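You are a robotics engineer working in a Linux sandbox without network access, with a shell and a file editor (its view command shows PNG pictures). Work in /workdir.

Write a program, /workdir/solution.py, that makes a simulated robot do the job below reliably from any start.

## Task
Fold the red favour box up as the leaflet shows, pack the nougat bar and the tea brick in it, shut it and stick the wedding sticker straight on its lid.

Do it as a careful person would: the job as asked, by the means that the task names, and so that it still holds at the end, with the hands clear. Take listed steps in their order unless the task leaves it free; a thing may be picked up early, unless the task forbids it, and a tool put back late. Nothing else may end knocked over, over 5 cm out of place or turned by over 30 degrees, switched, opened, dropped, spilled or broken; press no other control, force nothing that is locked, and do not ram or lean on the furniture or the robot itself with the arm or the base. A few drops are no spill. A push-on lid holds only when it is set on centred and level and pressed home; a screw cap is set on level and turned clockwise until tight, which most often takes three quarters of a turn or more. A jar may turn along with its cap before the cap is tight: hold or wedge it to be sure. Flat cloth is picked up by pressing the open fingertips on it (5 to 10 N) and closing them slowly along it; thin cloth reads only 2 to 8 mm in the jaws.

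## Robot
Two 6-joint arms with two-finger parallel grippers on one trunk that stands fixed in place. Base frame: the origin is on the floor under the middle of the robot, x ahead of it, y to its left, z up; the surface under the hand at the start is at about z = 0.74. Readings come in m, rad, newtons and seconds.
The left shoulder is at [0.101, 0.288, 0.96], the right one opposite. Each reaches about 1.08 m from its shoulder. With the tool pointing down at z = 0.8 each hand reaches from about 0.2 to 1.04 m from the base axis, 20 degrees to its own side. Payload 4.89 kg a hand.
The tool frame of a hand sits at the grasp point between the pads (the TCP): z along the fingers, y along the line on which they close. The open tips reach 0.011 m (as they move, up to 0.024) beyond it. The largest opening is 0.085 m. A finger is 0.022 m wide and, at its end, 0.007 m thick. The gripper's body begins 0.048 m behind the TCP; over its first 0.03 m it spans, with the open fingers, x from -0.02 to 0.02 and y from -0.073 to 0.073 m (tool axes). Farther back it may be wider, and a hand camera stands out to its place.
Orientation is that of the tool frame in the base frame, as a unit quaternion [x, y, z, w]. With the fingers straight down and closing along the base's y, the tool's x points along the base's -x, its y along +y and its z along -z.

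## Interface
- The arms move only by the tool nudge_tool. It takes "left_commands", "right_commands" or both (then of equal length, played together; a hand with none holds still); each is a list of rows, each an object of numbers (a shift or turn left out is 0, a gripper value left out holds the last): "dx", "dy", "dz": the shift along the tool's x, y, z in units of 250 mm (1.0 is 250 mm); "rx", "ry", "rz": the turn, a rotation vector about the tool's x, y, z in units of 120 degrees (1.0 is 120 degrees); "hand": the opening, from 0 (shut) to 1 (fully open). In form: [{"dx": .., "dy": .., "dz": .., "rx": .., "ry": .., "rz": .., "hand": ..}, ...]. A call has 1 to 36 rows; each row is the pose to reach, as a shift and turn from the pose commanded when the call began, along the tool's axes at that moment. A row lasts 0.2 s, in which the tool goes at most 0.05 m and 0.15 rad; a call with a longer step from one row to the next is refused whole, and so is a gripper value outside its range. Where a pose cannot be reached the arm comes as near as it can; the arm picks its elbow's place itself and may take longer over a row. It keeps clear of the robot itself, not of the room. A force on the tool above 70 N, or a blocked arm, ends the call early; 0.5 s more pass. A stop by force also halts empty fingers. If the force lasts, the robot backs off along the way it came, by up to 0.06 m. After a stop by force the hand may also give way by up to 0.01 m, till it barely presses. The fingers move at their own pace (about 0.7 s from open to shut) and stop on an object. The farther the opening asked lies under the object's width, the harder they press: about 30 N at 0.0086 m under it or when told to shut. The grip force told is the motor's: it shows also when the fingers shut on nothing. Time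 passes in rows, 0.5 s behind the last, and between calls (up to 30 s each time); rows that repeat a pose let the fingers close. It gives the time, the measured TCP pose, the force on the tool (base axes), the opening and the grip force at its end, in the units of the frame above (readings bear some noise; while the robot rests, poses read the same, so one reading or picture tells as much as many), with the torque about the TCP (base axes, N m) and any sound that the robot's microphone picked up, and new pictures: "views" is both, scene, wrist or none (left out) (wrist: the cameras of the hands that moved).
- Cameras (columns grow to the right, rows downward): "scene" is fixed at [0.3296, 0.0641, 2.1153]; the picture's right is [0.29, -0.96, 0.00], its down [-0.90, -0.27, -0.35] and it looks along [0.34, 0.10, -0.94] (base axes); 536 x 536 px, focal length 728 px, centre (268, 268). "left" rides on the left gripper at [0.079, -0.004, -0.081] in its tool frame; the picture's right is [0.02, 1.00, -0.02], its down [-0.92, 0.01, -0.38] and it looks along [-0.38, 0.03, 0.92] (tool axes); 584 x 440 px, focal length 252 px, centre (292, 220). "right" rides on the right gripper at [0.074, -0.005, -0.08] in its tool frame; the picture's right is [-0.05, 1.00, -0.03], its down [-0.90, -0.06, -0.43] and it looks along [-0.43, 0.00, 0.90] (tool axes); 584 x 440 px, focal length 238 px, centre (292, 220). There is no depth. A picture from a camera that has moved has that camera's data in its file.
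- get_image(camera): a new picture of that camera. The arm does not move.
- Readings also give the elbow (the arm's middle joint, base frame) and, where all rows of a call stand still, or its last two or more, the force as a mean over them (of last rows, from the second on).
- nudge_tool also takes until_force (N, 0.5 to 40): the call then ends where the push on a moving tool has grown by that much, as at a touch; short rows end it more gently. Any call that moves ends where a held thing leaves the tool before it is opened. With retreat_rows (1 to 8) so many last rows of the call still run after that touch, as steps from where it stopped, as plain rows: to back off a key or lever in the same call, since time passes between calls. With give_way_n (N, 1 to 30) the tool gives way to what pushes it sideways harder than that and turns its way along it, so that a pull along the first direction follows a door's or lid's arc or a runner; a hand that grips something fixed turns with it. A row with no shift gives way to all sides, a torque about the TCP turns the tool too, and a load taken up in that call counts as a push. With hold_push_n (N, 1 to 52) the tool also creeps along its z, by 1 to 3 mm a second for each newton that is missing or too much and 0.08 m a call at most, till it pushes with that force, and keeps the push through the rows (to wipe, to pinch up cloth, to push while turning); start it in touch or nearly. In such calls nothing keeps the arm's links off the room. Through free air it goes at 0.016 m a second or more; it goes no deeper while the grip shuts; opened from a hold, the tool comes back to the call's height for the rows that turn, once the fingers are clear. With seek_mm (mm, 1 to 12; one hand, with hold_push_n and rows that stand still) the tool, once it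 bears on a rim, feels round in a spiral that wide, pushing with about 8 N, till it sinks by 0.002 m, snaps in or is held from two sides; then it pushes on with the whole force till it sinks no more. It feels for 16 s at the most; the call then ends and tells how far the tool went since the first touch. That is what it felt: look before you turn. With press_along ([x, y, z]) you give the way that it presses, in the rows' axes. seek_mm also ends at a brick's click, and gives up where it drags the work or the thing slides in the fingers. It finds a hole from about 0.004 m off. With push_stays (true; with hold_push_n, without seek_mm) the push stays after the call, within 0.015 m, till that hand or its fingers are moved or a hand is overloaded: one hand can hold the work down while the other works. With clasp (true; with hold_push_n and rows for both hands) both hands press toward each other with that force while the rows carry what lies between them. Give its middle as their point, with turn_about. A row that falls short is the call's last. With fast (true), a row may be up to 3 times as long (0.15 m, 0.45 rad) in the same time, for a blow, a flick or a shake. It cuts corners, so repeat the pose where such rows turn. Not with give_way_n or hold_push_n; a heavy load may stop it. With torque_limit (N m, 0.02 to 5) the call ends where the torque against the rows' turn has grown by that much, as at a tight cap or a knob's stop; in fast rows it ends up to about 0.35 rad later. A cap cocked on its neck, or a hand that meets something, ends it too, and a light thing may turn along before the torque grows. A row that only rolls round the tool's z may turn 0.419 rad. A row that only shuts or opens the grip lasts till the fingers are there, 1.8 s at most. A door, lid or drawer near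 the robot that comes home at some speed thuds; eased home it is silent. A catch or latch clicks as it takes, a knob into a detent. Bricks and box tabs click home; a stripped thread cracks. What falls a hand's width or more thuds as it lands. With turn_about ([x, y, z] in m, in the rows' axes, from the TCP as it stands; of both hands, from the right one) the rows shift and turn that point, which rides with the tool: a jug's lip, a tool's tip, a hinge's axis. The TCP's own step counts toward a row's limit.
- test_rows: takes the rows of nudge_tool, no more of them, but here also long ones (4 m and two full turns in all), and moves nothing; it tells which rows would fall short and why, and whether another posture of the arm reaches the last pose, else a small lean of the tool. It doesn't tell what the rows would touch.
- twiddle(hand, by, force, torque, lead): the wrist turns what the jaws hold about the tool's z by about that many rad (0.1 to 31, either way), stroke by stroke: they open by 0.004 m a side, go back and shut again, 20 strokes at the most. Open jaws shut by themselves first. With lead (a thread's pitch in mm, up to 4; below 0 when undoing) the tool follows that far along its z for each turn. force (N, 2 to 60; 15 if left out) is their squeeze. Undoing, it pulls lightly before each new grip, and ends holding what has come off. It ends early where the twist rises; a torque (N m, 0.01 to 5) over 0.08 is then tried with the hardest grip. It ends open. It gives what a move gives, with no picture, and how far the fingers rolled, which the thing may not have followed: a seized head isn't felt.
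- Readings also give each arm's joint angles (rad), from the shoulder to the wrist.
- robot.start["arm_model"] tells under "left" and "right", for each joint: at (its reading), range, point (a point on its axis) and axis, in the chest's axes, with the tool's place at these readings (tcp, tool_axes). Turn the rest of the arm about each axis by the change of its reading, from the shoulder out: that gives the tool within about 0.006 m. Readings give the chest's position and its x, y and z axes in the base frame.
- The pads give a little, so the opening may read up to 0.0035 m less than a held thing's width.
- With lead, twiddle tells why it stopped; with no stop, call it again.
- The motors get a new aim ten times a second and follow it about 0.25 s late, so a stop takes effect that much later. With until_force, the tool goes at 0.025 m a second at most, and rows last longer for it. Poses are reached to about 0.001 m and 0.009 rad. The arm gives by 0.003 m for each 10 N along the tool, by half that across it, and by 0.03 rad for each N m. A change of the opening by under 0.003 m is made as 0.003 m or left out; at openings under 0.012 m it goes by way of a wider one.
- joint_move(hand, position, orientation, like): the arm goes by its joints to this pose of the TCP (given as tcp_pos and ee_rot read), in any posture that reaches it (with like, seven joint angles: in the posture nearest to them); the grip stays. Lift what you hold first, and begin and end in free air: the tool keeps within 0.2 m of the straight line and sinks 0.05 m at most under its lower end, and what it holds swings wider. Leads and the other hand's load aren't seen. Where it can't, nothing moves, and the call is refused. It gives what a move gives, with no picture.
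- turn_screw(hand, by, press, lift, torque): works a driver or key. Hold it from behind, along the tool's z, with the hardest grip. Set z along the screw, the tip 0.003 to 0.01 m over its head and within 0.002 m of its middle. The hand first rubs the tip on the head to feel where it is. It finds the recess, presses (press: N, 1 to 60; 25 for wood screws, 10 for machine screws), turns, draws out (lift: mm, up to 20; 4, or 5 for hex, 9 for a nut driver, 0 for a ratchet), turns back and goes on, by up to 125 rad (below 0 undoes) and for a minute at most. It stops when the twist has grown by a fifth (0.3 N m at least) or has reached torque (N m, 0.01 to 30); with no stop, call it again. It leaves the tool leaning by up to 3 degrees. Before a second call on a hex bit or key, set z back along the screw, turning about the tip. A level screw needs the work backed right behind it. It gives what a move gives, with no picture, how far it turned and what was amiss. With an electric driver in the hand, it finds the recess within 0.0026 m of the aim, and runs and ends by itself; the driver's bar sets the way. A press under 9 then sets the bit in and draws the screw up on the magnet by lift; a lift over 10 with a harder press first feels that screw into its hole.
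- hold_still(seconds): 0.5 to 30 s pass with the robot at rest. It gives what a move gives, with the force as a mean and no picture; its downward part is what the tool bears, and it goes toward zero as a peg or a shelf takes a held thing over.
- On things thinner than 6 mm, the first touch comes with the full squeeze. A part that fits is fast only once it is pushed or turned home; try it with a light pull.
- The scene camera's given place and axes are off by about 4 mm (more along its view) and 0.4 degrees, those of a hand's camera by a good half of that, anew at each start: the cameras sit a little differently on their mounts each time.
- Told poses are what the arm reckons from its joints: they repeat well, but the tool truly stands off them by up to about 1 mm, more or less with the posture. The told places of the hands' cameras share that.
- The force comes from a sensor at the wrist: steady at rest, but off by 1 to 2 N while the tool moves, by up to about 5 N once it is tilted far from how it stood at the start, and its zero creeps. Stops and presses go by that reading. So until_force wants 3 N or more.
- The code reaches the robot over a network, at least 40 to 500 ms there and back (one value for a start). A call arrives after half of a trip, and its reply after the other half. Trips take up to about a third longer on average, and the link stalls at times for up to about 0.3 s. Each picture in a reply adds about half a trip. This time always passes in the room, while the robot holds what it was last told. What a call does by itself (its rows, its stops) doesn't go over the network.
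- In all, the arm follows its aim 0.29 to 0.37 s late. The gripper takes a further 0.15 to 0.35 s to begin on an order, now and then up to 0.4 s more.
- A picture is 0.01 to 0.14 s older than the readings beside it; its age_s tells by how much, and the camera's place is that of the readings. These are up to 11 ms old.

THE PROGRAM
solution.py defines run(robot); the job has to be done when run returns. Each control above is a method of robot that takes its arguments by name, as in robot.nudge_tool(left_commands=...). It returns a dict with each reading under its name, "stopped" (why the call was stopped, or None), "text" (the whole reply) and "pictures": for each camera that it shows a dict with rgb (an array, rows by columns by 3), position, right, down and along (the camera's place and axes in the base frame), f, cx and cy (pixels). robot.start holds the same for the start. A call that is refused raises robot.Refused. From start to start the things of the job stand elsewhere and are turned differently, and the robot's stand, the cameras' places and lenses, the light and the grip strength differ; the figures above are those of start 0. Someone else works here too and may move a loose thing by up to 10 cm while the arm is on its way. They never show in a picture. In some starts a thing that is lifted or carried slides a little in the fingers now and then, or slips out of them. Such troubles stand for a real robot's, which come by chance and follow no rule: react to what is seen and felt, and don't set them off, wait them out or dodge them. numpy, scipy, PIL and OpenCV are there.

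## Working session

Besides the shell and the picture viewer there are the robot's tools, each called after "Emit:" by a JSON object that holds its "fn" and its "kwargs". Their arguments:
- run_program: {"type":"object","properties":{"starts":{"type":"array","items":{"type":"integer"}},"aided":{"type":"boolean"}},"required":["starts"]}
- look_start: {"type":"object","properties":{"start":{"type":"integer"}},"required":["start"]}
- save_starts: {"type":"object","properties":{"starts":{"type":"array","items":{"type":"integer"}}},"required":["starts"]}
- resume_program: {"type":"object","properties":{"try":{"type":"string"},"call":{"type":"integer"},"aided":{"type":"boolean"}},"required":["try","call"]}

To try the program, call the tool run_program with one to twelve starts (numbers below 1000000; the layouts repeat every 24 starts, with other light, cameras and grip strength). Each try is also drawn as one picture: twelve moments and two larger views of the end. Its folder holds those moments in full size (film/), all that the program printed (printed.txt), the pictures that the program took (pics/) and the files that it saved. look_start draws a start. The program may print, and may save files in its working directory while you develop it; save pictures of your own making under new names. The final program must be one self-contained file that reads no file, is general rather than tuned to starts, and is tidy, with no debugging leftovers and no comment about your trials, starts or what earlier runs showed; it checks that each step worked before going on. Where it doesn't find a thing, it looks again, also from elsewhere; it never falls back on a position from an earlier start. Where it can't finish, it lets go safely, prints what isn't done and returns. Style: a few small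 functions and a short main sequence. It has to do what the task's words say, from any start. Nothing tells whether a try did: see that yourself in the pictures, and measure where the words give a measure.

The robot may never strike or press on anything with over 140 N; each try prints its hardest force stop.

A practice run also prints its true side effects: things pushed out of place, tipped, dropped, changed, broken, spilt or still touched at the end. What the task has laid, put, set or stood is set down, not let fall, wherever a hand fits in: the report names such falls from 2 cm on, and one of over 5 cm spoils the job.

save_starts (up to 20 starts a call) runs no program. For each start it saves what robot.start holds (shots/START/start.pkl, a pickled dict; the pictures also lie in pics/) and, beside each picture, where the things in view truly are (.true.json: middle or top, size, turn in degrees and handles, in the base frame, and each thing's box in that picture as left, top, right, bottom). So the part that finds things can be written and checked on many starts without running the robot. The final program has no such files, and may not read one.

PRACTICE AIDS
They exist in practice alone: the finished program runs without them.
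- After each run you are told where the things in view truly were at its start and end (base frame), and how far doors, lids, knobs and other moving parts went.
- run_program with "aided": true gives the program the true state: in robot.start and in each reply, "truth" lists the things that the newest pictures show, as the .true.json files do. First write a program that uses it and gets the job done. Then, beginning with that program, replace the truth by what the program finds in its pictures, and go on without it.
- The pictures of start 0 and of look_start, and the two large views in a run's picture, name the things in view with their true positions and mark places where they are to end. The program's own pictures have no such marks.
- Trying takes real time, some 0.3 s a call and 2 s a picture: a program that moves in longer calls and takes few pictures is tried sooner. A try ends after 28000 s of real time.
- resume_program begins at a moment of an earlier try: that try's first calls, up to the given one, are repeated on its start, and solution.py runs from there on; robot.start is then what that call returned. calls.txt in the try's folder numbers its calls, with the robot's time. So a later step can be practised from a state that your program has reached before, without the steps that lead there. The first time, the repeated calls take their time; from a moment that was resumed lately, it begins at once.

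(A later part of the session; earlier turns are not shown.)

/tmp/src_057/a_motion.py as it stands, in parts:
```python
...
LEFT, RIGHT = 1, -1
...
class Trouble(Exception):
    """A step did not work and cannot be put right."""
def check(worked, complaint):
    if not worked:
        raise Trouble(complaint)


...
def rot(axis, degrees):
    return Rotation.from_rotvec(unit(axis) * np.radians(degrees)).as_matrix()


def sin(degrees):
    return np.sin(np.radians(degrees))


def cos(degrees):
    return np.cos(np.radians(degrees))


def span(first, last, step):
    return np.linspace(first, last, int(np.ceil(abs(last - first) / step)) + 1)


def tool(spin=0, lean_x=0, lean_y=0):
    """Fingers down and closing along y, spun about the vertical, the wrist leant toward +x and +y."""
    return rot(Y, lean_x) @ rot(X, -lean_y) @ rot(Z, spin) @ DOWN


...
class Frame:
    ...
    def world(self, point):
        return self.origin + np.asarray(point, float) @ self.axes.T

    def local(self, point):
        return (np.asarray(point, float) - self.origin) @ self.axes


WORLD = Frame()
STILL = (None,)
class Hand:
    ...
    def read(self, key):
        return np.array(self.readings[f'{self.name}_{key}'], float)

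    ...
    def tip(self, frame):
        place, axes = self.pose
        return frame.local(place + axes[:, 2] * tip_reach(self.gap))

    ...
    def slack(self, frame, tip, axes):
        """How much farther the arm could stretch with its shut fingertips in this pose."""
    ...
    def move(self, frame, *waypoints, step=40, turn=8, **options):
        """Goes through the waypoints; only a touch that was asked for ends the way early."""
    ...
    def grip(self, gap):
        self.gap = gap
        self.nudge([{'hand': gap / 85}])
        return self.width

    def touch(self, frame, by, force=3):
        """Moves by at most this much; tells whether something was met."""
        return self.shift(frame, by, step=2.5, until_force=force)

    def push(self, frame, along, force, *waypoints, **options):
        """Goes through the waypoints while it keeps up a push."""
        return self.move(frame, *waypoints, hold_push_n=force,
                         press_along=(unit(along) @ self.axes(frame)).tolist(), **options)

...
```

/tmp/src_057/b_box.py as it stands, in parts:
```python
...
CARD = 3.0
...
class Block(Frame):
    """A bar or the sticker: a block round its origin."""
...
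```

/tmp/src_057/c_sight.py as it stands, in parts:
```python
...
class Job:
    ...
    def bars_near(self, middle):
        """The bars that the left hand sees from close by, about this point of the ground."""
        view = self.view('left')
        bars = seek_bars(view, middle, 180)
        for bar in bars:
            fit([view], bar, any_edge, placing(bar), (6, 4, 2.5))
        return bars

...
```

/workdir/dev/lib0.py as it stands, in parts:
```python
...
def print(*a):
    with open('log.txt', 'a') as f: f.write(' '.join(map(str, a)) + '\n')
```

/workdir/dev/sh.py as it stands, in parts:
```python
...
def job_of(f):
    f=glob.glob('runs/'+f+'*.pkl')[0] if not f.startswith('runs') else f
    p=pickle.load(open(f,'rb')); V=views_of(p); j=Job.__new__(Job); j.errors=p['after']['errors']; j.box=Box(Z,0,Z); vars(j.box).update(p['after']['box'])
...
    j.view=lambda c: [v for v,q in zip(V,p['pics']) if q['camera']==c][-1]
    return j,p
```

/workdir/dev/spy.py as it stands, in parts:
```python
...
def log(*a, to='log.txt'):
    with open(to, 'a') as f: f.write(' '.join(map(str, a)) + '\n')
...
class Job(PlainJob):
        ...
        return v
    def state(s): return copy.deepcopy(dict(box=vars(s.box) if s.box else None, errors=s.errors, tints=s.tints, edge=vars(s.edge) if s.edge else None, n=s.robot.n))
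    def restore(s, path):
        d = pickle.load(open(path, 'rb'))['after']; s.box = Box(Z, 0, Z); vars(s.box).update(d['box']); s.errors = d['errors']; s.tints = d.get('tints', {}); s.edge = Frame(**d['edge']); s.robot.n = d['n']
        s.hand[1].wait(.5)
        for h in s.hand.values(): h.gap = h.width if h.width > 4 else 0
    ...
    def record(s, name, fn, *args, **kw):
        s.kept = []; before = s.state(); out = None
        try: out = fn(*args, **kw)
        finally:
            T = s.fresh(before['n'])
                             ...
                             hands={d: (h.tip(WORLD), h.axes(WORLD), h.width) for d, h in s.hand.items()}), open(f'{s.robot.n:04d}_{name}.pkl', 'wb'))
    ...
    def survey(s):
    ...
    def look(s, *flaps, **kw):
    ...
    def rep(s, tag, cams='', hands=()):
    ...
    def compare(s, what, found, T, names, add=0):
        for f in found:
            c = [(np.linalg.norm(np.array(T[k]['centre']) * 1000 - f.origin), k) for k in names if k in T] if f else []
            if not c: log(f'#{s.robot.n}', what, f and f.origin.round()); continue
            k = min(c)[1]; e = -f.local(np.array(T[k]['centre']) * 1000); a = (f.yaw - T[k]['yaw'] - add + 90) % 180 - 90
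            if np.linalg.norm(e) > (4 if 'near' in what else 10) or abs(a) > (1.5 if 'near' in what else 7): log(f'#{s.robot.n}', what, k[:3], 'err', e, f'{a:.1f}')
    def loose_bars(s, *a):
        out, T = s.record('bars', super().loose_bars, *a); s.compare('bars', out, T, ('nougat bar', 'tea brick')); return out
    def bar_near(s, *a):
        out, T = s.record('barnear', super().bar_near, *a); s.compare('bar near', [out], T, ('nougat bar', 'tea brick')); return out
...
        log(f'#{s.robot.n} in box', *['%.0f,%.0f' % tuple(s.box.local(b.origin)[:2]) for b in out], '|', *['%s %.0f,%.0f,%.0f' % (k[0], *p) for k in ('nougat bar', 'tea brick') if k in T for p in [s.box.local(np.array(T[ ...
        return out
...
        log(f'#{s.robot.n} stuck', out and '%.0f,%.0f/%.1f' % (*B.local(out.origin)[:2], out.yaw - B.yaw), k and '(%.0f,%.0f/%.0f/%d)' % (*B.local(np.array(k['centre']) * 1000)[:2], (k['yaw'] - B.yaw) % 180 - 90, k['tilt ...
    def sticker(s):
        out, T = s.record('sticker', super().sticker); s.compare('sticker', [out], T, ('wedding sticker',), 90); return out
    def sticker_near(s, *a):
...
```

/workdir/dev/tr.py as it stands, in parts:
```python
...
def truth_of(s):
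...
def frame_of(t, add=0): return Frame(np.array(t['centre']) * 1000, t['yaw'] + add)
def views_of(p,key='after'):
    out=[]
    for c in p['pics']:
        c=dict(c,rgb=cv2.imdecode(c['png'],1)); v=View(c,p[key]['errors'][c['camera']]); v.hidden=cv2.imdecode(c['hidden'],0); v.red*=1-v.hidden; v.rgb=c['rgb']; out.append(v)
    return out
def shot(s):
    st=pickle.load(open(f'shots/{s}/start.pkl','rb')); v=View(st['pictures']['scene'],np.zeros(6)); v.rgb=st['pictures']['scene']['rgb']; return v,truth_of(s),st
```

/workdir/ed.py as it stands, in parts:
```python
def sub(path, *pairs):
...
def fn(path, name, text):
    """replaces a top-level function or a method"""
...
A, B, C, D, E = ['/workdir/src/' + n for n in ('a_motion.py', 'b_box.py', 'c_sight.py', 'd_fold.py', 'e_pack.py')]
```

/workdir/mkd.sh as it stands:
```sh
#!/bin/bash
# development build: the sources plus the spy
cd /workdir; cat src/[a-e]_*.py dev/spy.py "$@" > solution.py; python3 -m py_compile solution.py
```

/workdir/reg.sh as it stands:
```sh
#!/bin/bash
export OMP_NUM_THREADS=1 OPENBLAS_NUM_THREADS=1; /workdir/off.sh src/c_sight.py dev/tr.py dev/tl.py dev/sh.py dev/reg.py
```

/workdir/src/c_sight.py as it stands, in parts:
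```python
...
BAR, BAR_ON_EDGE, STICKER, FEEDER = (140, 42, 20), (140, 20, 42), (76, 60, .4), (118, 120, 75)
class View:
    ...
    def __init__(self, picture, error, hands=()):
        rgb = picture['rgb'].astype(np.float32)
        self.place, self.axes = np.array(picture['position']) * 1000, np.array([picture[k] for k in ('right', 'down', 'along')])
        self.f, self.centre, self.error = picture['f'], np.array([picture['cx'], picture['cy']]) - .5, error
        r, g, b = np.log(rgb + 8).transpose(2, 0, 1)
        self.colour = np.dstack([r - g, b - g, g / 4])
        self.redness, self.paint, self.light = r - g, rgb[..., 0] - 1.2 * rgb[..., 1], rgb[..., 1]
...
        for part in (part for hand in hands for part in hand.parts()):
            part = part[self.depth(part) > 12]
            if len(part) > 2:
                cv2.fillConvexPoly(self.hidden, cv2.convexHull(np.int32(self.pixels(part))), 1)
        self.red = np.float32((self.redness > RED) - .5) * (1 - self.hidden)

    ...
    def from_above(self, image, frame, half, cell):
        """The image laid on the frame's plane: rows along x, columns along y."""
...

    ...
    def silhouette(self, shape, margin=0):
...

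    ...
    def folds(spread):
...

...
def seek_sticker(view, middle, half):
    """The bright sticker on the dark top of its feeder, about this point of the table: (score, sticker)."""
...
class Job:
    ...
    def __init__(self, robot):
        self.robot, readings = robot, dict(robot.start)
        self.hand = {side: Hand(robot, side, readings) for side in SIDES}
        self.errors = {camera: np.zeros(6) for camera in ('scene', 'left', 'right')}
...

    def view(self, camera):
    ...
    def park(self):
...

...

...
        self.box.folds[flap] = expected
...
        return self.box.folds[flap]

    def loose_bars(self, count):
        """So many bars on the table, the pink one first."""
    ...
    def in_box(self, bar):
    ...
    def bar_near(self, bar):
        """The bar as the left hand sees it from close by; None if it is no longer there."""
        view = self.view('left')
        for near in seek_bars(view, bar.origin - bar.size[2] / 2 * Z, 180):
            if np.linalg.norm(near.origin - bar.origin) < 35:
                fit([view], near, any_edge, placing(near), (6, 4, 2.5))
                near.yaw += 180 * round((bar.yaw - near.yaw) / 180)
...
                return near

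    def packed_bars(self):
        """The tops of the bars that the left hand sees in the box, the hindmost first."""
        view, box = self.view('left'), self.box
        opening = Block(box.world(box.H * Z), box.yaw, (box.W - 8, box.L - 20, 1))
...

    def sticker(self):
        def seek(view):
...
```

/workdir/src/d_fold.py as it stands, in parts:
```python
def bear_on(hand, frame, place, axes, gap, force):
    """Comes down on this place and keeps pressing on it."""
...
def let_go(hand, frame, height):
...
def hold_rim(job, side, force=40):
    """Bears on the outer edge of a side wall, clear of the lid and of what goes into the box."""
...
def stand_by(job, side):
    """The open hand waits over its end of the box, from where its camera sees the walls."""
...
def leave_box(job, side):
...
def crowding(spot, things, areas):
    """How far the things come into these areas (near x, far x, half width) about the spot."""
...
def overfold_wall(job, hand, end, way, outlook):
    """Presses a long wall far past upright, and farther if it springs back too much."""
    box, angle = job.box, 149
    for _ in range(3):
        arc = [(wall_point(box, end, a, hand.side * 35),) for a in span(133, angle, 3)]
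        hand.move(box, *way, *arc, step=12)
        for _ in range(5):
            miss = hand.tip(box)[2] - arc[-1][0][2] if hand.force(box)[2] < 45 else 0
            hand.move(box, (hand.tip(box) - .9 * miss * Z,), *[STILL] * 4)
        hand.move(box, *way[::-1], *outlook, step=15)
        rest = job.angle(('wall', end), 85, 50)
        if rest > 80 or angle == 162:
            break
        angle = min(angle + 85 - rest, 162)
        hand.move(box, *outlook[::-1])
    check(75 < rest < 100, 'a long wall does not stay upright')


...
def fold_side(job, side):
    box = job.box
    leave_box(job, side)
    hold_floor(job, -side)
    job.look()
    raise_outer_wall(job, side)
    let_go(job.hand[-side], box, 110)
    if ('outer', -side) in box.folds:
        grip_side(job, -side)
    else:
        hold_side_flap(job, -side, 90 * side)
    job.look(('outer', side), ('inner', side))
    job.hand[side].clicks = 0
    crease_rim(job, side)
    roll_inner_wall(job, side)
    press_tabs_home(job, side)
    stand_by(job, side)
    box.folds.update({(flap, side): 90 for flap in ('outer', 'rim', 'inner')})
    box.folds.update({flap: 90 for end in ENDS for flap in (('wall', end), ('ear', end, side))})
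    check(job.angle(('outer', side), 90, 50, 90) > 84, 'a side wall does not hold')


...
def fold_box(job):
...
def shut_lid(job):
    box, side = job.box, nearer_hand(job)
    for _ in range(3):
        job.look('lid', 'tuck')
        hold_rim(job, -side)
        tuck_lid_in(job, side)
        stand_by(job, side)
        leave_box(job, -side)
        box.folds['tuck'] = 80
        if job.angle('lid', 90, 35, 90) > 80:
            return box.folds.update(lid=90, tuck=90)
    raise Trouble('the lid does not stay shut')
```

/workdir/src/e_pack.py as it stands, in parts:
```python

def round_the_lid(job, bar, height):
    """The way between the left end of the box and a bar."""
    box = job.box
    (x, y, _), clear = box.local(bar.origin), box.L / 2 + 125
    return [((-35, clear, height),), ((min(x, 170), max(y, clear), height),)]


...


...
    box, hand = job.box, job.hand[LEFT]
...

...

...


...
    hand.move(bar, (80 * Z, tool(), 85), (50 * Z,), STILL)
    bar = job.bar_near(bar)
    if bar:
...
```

View /workdir/v/a.png

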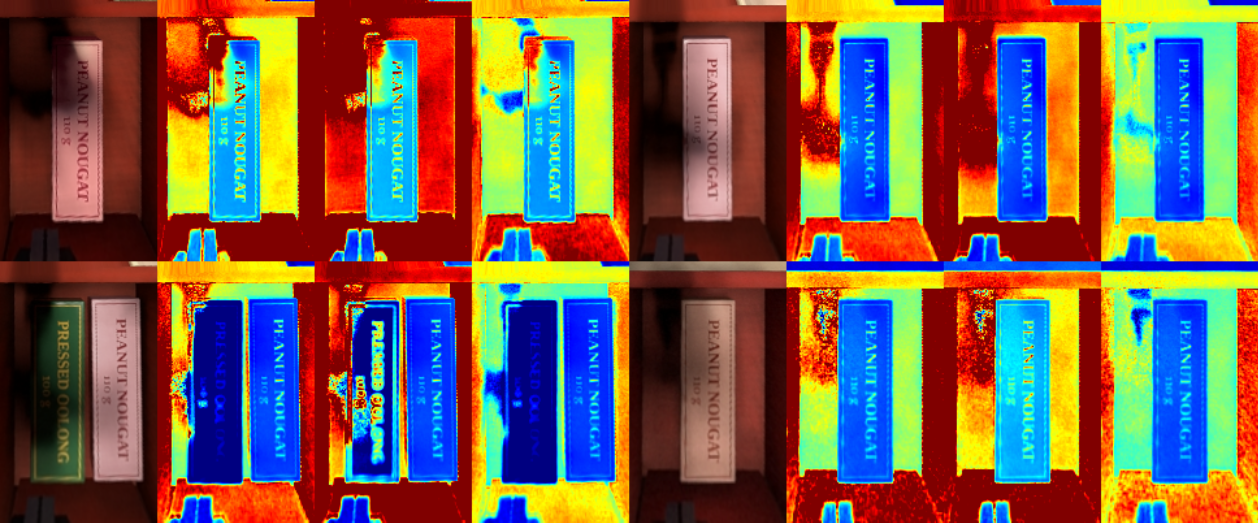

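```bash
cd /workdir && python3 - <<'E'
from ed import *
sub(C, "        self.rgb = rgb = picture['rgb'].astype(np.float32)\n", "        rgb = picture['rgb'].astype(np.float32)\n",
 "        self.hidden = np.zeros(g.shape, np.uint8)\n",
 "        self.tint = np.maximum(np.log((rgb[..., 0] + 1) / (rgb[..., 1] + 1)), -.2)\n        self.lit, self.hidden = np.clip(rgb.max(2) / 20 - .5, 0, 1), np.zeros(g.shape, np.uint8)\n",
 "        self.box = self.edge = None\n", "        self.box, self.edge, self.tints = None, None, {}\n",
 "                near.yaw += 180 * round((bar.yaw - near.yaw) / 180)\n",
 "                near.yaw += 180 * round((bar.yaw - near.yaw) / 180)\n                tint = np.median(view.from_above(view.tint, near, (50, 9), 3))\n                self.tints[tint > 0] = tint\n")
fn(C, 'packed_bars', '''
    def packed_bars(self):
        """The tops of the bars that the left hand sees in the box, the hindmost first."""
        view, box = self.view('left'), self.box
        opening = Block(box.world(box.H * Z), box.yaw, (box.W - 8, box.L - 20, 1))
        weight, middle = view.silhouette(opening) * view.lit * (1 - view.hidden), Frame(box.world((CARD + BAR[2]) * Z), box.yaw - 90)
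        found = [seek_patch(view, weight * np.maximum(1 - ((view.tint - tint) / .3) ** 2, -.5), middle, BAR,
                            (box.L / 2 + 6, box.W / 2 + 6), 30) for tint in self.tints.values()]
        return sorted((bar for score, bar in found if score > .1), key=lambda bar: -box.local(bar.origin)[0])
''')
fn(C, 'angle', '''
    def angle(self, flap, expected, least, most=180):
        self.box.folds[flap] = expected
        self.look(flap, swings=span(least - expected, min(most - expected, 24), 4))
        self.box.folds[flap] = min(self.box.folds[flap], most)
        return self.box.folds[flap]
''')
sub(D, "job.angle(('outer', side), 90, 50) > 84", "job.angle(('outer', side), 90, 50, 90) > 84",
 "job.angle('lid', 90, 35) > 80", "job.angle('lid', 90, 35, 90) > 80",
 "if rest > 82 or angle == 162", "if rest > 80 or angle == 162")
s = open(E).read()
s = '''

def round_the_lid(job, bar, height):
    """The way between the left end of the box and a bar."""
    box = job.box
    (x, y, _), clear = box.local(bar.origin), box.L / 2 + 125
    return [((-35, clear, height),), ((min(x, 170), max(y, clear), height),)]


def drag(hand, frame, depth, to, axes=None):
    """Comes down on a bar's top and draws it along."""
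    if hand.touch(frame, -depth * Z):
        hand.push(frame, -Z, 5, *[STILL] * 3, push_stays=True)
        hand.push(frame, -Z, 5, ((*to[:2], hand.tip(frame)[2]), axes), STILL, step=3)
    hand.shift(frame, 15 * Z)


def way_out(job, bar, others):
    """The shift that brings the bar to where the hand can stand upright over it; nil if it lies well."""
    box, hand = job.box, job.hand[LEFT]
    carton = Block(box.world(35 * X), box.yaw, (box.W + 75, box.L, 1))

    def cost(shift):
        halfway, moved = (Frame(bar.origin + part * shift, bar.yaw) for part in (.5, 1))
        return (crowding(halfway, [carton, *others], [(-75, 75, 26)]) + crowding(moved, [carton], [(-45, 45, 80)])
                + crowding(moved, [carton, *others], [(-75, 75, 26), (-30, 30, 55)]) * 2
                + max(20 - hand.slack(moved, Z, tool()), 0) / 2 + max(45 - job.edge.local(moved.origin)[0], 0)
                + np.linalg.norm(shift) / 20 + 10 * shift.any())

    return min((rot(Z, turn) @ X * far for far in span(0, 260, 20) for turn in span(0, 345, 15)), key=cost)


def pick_bar(job, bar, *others):
    """Takes the bar across its middle, unless it has been moved or must first be drawn nearer."""
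    hand, shift = job.hand[LEFT], way_out(job, bar, others)
    if shift.any():
        top = bar.origin + bar.size[2] / 2 * Z
        hand.move(WORLD, (top + 70 * Z, tool(job.box.yaw - 90), 0), (top + 15 * Z,))
        return drag(hand, WORLD, 24, top + shift)
    hand.move(bar, (80 * Z, tool(), 85), (50 * Z,), STILL)
    bar = job.bar_near(bar)
    if bar:
        hand.move(bar, ((bar.size[2] / 2 + 15) * Z, tool(), bar.size[1] + 18))
        if not hand.touch(bar, -27 * Z, 5):
            hand.move(bar, (None, None, bar.size[1] + 5), *[STILL] * 5)
            if not holds_bar(hand):
                hand.move(bar, (None, None, bar.size[1] - 4), *[STILL] * 5)
                return hand.shift(bar, 32 * Z, step=10)
        hand.grip(85)


def holds_bar(hand):
    return hand.width > hand.gap + 1.3


def set_bar_down(job, x, lean):
    """Carries the bar low to the box's end, over its wall, and lowers it until it meets something."""
    box, hand = job.box, job.hand[LEFT]
    near, far = round_the_lid(job, Frame(hand.tip(WORLD)), hand.tip(box)[2])
    high = hand.tip(box)[2] + box.H - 10
    hand.move(box, far, (*near, tool(-90)), step=20)
    job.rep('carried', 'l', [1])
    hand.move(box, ((-30, box.L / 2 + 100, high),), ((-30, 0, high), tool(-90, lean)), step=20)
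    job.rep('over', 'l', [1])
    if holds_bar(hand):
        hand.move(box, ((x, 0, high - 12),), step=10)
        hand.touch(box, -(box.H + 15) * Z, 7)
        job.rep('down', 'l', [1])
        hand.move(box, (hand.tip(box) + Z, None, hand.width + 7), *[STILL] * 4)
        hand.move(box, ((x + 20 * sin(lean), 0, max(50, hand.tip(box)[2])),), ((-25, 0, high),), step=10)


def look_into_box(job):
    job.hand[LEFT].move(job.box, ((-25, -15, job.box.H + 25), tool(-90, 0, 15), 0), STILL, STILL)
    return job.packed_bars()


def slide_bar(job, bar, x):
    """Draws a packed bar to this place across the box, and to the middle along it."""
    box, hand = job.box, job.hand[LEFT]
    place = box.local(bar.origin) - 10 * X
    hand.move(box, ((min(place[0], 0), place[1], box.H + 15), tool(-90, -place[0] / 2)))
    hand.move(box, (place + 22 * Z,), step=5, until_force=5)
    drag(hand, box, 30, (x - 10, 0), tool(-90, 5 - x / 2))
    hand.move(box, ((-20, 0, box.H + 20),), step=15)


def pack(job):
    """The first bar is laid in the middle and slid to the back wall; the second is laid in front of it."""
    box, hand, packed = job.box, job.hand[LEFT], []
    job.look()
    hold_rim(job, RIGHT, 15)
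    for _ in range(20):
        places = [box.local(bar.origin) for bar in packed]
        astray = [(bar, x) for bar, (x, y, _) in zip(packed, places) if abs(y) > box.L / 2 - 82]
        if len(packed) == 1 and places[0][0] < box.W / 2 - 29:
            slide_bar(job, packed[0], box.W / 2 - 18)
        elif astray:
            slide_bar(job, *astray[0])
        elif len(packed) < 2:
            stand_by(job, LEFT)
            bars = job.loose_bars(2 - len(packed))
            hand.move(box, *round_the_lid(job, bars[0], 125))
            pick_bar(job, *bars)
            if not holds_bar(hand):
                let_go(hand, box, 125)
                hand.move(box, *round_the_lid(job, Frame(hand.tip(WORLD)), 125)[::-1])
                continue
            set_bar_down(job, *((box.W / 2 - 68, 9 - (box.W - 107) / 2) if packed else (0, 0)))
        else:
            stand_by(job, LEFT)
            return leave_box(job, RIGHT)
        packed = look_into_box(job)
    raise Trouble('the bars are not both in the box')


def peel_sticker(job):
    """Pinches the end that overhangs the feeder and peels the rest off upward."""
    box, hand = job.box, job.hand[RIGHT]
    for _ in range(5):
        hand.move(box, ((-150, -230, 150), tool(0, -25), 85))
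        sticker = job.sticker()
        hand.move(sticker, ((-50, 0, 70), tool(45, -25)), ((-10, 0, 50), tool(90, -25)), STILL)
        sticker = job.sticker_near(sticker)
        if not sticker:
            continue
        hand.move(sticker, ((-55, 0, 16), tool(90, -58), 30))
        if hand.move(sticker, ((-50, 0, 7),), ((-25, 0, 7),), step=5, until_force=6):
            hand.move(sticker, ((-60, 0, 7),), ((-60, 0, 70),), step=10)
            continue
        hand.move(sticker, (None, None, 0), *[STILL] * 6)
        job.rep('pinched', 'r', [-1])
        hand.move(sticker, ((-17, 0, 22), tool(90, -52)), ((-10, 0, 41),), step=2, turn=3)
        hand.move(sticker, ((-15, 0, 75),), step=5)
        job.rep('peeled', 'r', [-1])
        hand.move(box, ((-60, -box.L / 2 - 70, box.H + 86), tool(90, -60)), step=15)
        job.rep('borne', 'rs', [-1])
        if seek_sticker(job.view('scene'), sticker.origin - FEEDER[2] * Z, 130)[0] < .55:
            return
    raise Trouble('the sticker does not come off its feeder')


def lay_sticker(job, spot):
    """Sets the sticker's far edge on the lid and lays it down; the other hand keeps it there."""
    hand, other = job.hand[RIGHT], job.hand[LEFT]
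    hand.move(spot, ((-15, 0, 85), tool(90, -66)), step=15)
    job.rep('aloft', 'rsl', [-1])
    hand.move(spot, ((-11, 0, 55),), *[((38 - 62.5 * cos(a), 0, 62.5 * sin(a)),) for a in span(38, 9, 4)], step=5)
    other.move(spot, ((28, 40, 50), tool(-90, 0, 15), 0))
    bear_on(other, spot, 28 * X, None, 0, 12)
    hand.move(spot, (hand.tip(spot) + [2, 0, 4], None, 12), STILL, STILL, STILL)
    hand.shift(spot, -33 * X, step=1.5)
    hand.shift(spot, [-20, -120, 90])
    other.shift(spot, 15 * Z)


def stick_on(job):
    """Puts the sticker where the leaflet shows it, and presses it on all over."""
    box, hand = job.box, job.hand[LEFT]
    peel_sticker(job)
    job.look()
    spot = Frame(box.world([0, -20, box.H + 1]), box.yaw)
    lay_sticker(job, spot)
    for x in (28, 9, -9, -28):
        for y in (-15, 15):
            hand.move(spot, ((x, y, 8), tool(-90)), ((x, y, 2),))
            hand.push(spot, -Z, 12, *[STILL] * 8)
            hand.shift(spot, 12 * Z)
    hand.move(spot, ((0, -45, 50), tool(-90), 85), STILL, STILL)
    job.look('lid')
    sticker = job.stuck_sticker(spot)
    check(sticker, 'the sticker is not on the lid')
    check(abs(sticker.yaw - box.yaw) < 5, 'the sticker is not straight')


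def main(robot):
    job = Job(robot)
    job.survey()
    fold_box(job)
    pack(job)
    shut_lid(job)
    stick_on(job)
    job.park()
'''
open(E, 'w').write(s)
sub('dev/spy.py', """    def bars_near(s, *a):
        out, T = s.record('barnear', super().bars_near, *a); s.compare('bar near', out or [None], T, ('nougat bar', 'tea brick'))
        if any(map(s.in_box, out)): log('  in box', *[s.box.local(b.origin)[:2].round() for b in out if s.in_box(b)])
        return out
""", """    def bar_near(s, *a):
        out, T = s.record('barnear', super().bar_near, *a); s.compare('bar near', [out], T, ('nougat bar', 'tea brick')); return out
    def packed_bars(s):
        out, T = s.record('packed', super().packed_bars)
        log(f'#{s.robot.n} in box', *['%.0f,%.0f' % tuple(s.box.local(b.origin)[:2]) for b in out], '|', *['%s %.0f,%.0f,%.0f' % (k[0], *p) for k in ('nougat bar', 'tea brick') if k in T for p in [s.box.local(np.array(T[k]['centre']) * 1000)] if np.hypot(*p[:2]) < 120])
        return out
    def stuck_sticker(s, *a):
        out, T = s.record('stuck', super().stuck_sticker, *a); B = s.box; k = T.get('wedding sticker')
        log(f'#{s.robot.n} stuck', out and '%.0f,%.0f/%.1f' % (*B.local(out.origin)[:2], out.yaw - B.yaw), k and '(%.0f,%.0f/%.0f/%d)' % (*B.local(np.array(k['centre']) * 1000)[:2], (k['yaw'] - B.yaw) % 180 - 90, k['tilt']) or ''); return out
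""", "errors=s.errors, edge", "errors=s.errors, tints=s.tints, edge", "s.errors = d['errors'];", "s.errors = d['errors']; s.tints = d.get('tints', {});",
"if np.linalg.norm(e) > (2 if 'near' in what else 9) or abs(a) > (1.2 if","if np.linalg.norm(e) > (4 if 'near' in what else 10) or abs(a) > (1.5 if")
sub('dev/tr.py', "v.red*=1-v.hidden;", "v.red*=1-v.hidden; v.rgb=c['rgb'];", "return v,truth_of(s),st", "v.rgb=st['pictures']['scene']['rgb']; return v,truth_of(s),st")
sub('dev/sh.py', "    j.view=lambda c: [v for", "    j.tints=p['after'].get('tints') or {1:.38,0:-.2}; j.edge=p['after']['edge'] and Frame(**p['after']['edge'])\n    j.view=lambda c: [v for")
E
cat > dev/x.py <<'E'


def main(robot):
    job = Job(robot); job.survey(); box, hand = job.box, job.hand[LEFT]
    for k in (0, 1):
        for _ in range(5):
            stand_by(job, LEFT)
            bars = job.loose_bars(2)[::1 - 2 * k]
            hand.move(box, *round_the_lid(job, bars[0], 125))
            sh = way_out(job, bars[0], bars[1:])
            pick_bar(job, *bars)
            log(k, 'drag %.0f,%.0f' % tuple(sh[:2]) if sh.any() else 'w%.1f f%.0f' % (hand.width, hand.read('grasp_force')))
            ok = holds_bar(hand)
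            if ok:
                hand.touch(box, -40 * Z, 5); hand.grip(60)
            let_go(hand, box, 125)
            if ok: break
    log({int(k): round(float(v), 2) for k, v in job.tints.items()})
    stand_by(job, LEFT)
    job.rep = lambda tag, cams, hands, rep=job.rep: tag == 'borne' and rep(tag, cams, hands)
    peel_sticker(job)
E
./mkd.sh dev/x.py; ./reg.sh <<'E'
for f in ['057_start5/0389','057_start4/0400','057_start4/0407','057_start4/0423','057_start4/0443','049_start8/0384','049_start8/0391','049_start8/0398','049_start8/0418']:
    j,p=job_of(f); B=j.box
    sp=seek_patch
    def seek_patch(*a,sp=sp):
        r=sp(*a); print('%.2f'%r[0],end=' '); return r
    r=j.packed_bars(); seek_patch=sp
    print(f,[(B.local(b.origin)[:2],round(b.yaw-B.yaw+90)) for b in r],[(B.local(frame_of(p['T'][k]).origin)[:2],round((p['T'][k]['yaw']-B.yaw)%180-90)) for k in ('nougat bar','tea brick') if k in p['T']])
E
```

```text
0.44 -0.28 057_start5/0389 [(array([-2., -2.]), 0)] [(array([-0.2,  0.7]), 0), (array([-82.5, 381.6]), -29)]
0.72 -0.26 057_start4/0400 [(array([0.1, 2. ]), -2)] [(array([-0.6,  0.9]), 1), (array([126.6, 367.8]), -74)]
0.76 -0.30 057_start4/0407 [(array([30.,  2.]), 0)] [(array([28.4,  1.2]), 1), (array([126.6, 367.8]), -74)]
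0.76 -0.29 057_start4/0423 [(array([30.,  2.]), 0)] [(array([28.4,  2.2]), 1), (array([ 35.5, 287.1]), 47)]
0.75 0.53 057_start4/0443 [(array([30.,  2.]), 0), (array([-16.,  -0.]), 0)] [(array([29.4,  2.1]), 1), (array([-15.7,   0.3]), 0)]
0.92 -0.29 049_start8/0384 [(array([0., 0.]), 0)] [(array([0.9, 1.6]), 0), (array([168.3, 344. ]), 50)]
0.91 -0.31 049_start8/0391 [(array([25.9,  1.8]), 4)] [(array([27.3,  3.5]), 4), (array([168.3, 344. ]), 50)]
0.91 -0.32 049_start8/0398 [(array([27.9,  2. ]), 4)] [(array([28.3,  3.3]), 3), (array([168.3, 344. ]), 50)]
0.91 0.62 049_start8/0418 [(array([29.9,  3. ]), 2), (array([-13.9,   2.5]), -2)] [(array([30.3,  3.1]), 2), (array([-15.1,   2.6]), 0)]
```

```bash
cd /workdir && python3 - <<'E'
from ed import *
fn(E,'pick_bar','''
def pick_bar(job, bar, *others):
    """Takes the bar across its middle; not if it has been moved, or has first to be drawn nearer."""
    hand, shift = job.hand[LEFT], way_out(job, bar, others)
    if shift.any():
        top = bar.origin + bar.size[2] / 2 * Z
        hand.move(WORLD, (top + 70 * Z, tool(job.box.yaw - 90), 0), (top + 15 * Z,))
        drag(hand, WORLD, 24, top + shift)
        return False
    hand.move(bar, (80 * Z, tool(), 85), (50 * Z,), STILL)
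    bar = job.bar_near(bar)
    if not bar:
        return False
    hand.move(bar, ((bar.size[2] / 2 + 15) * Z, tool(), bar.size[1] + 18))
    if hand.touch(bar, -27 * Z, 5):
        return False
    hand.move(bar, (None, None, bar.size[1] - 4), *[STILL] * 5)
    hand.shift(bar, 32 * Z, step=10)
    return holds_bar(hand)
''')
sub(E,"""            pick_bar(job, *bars)
            if not holds_bar(hand):
""","""            if not pick_bar(job, *bars):
""")
E
./mkd.sh dev/x.py
```

```text
(no output)
```

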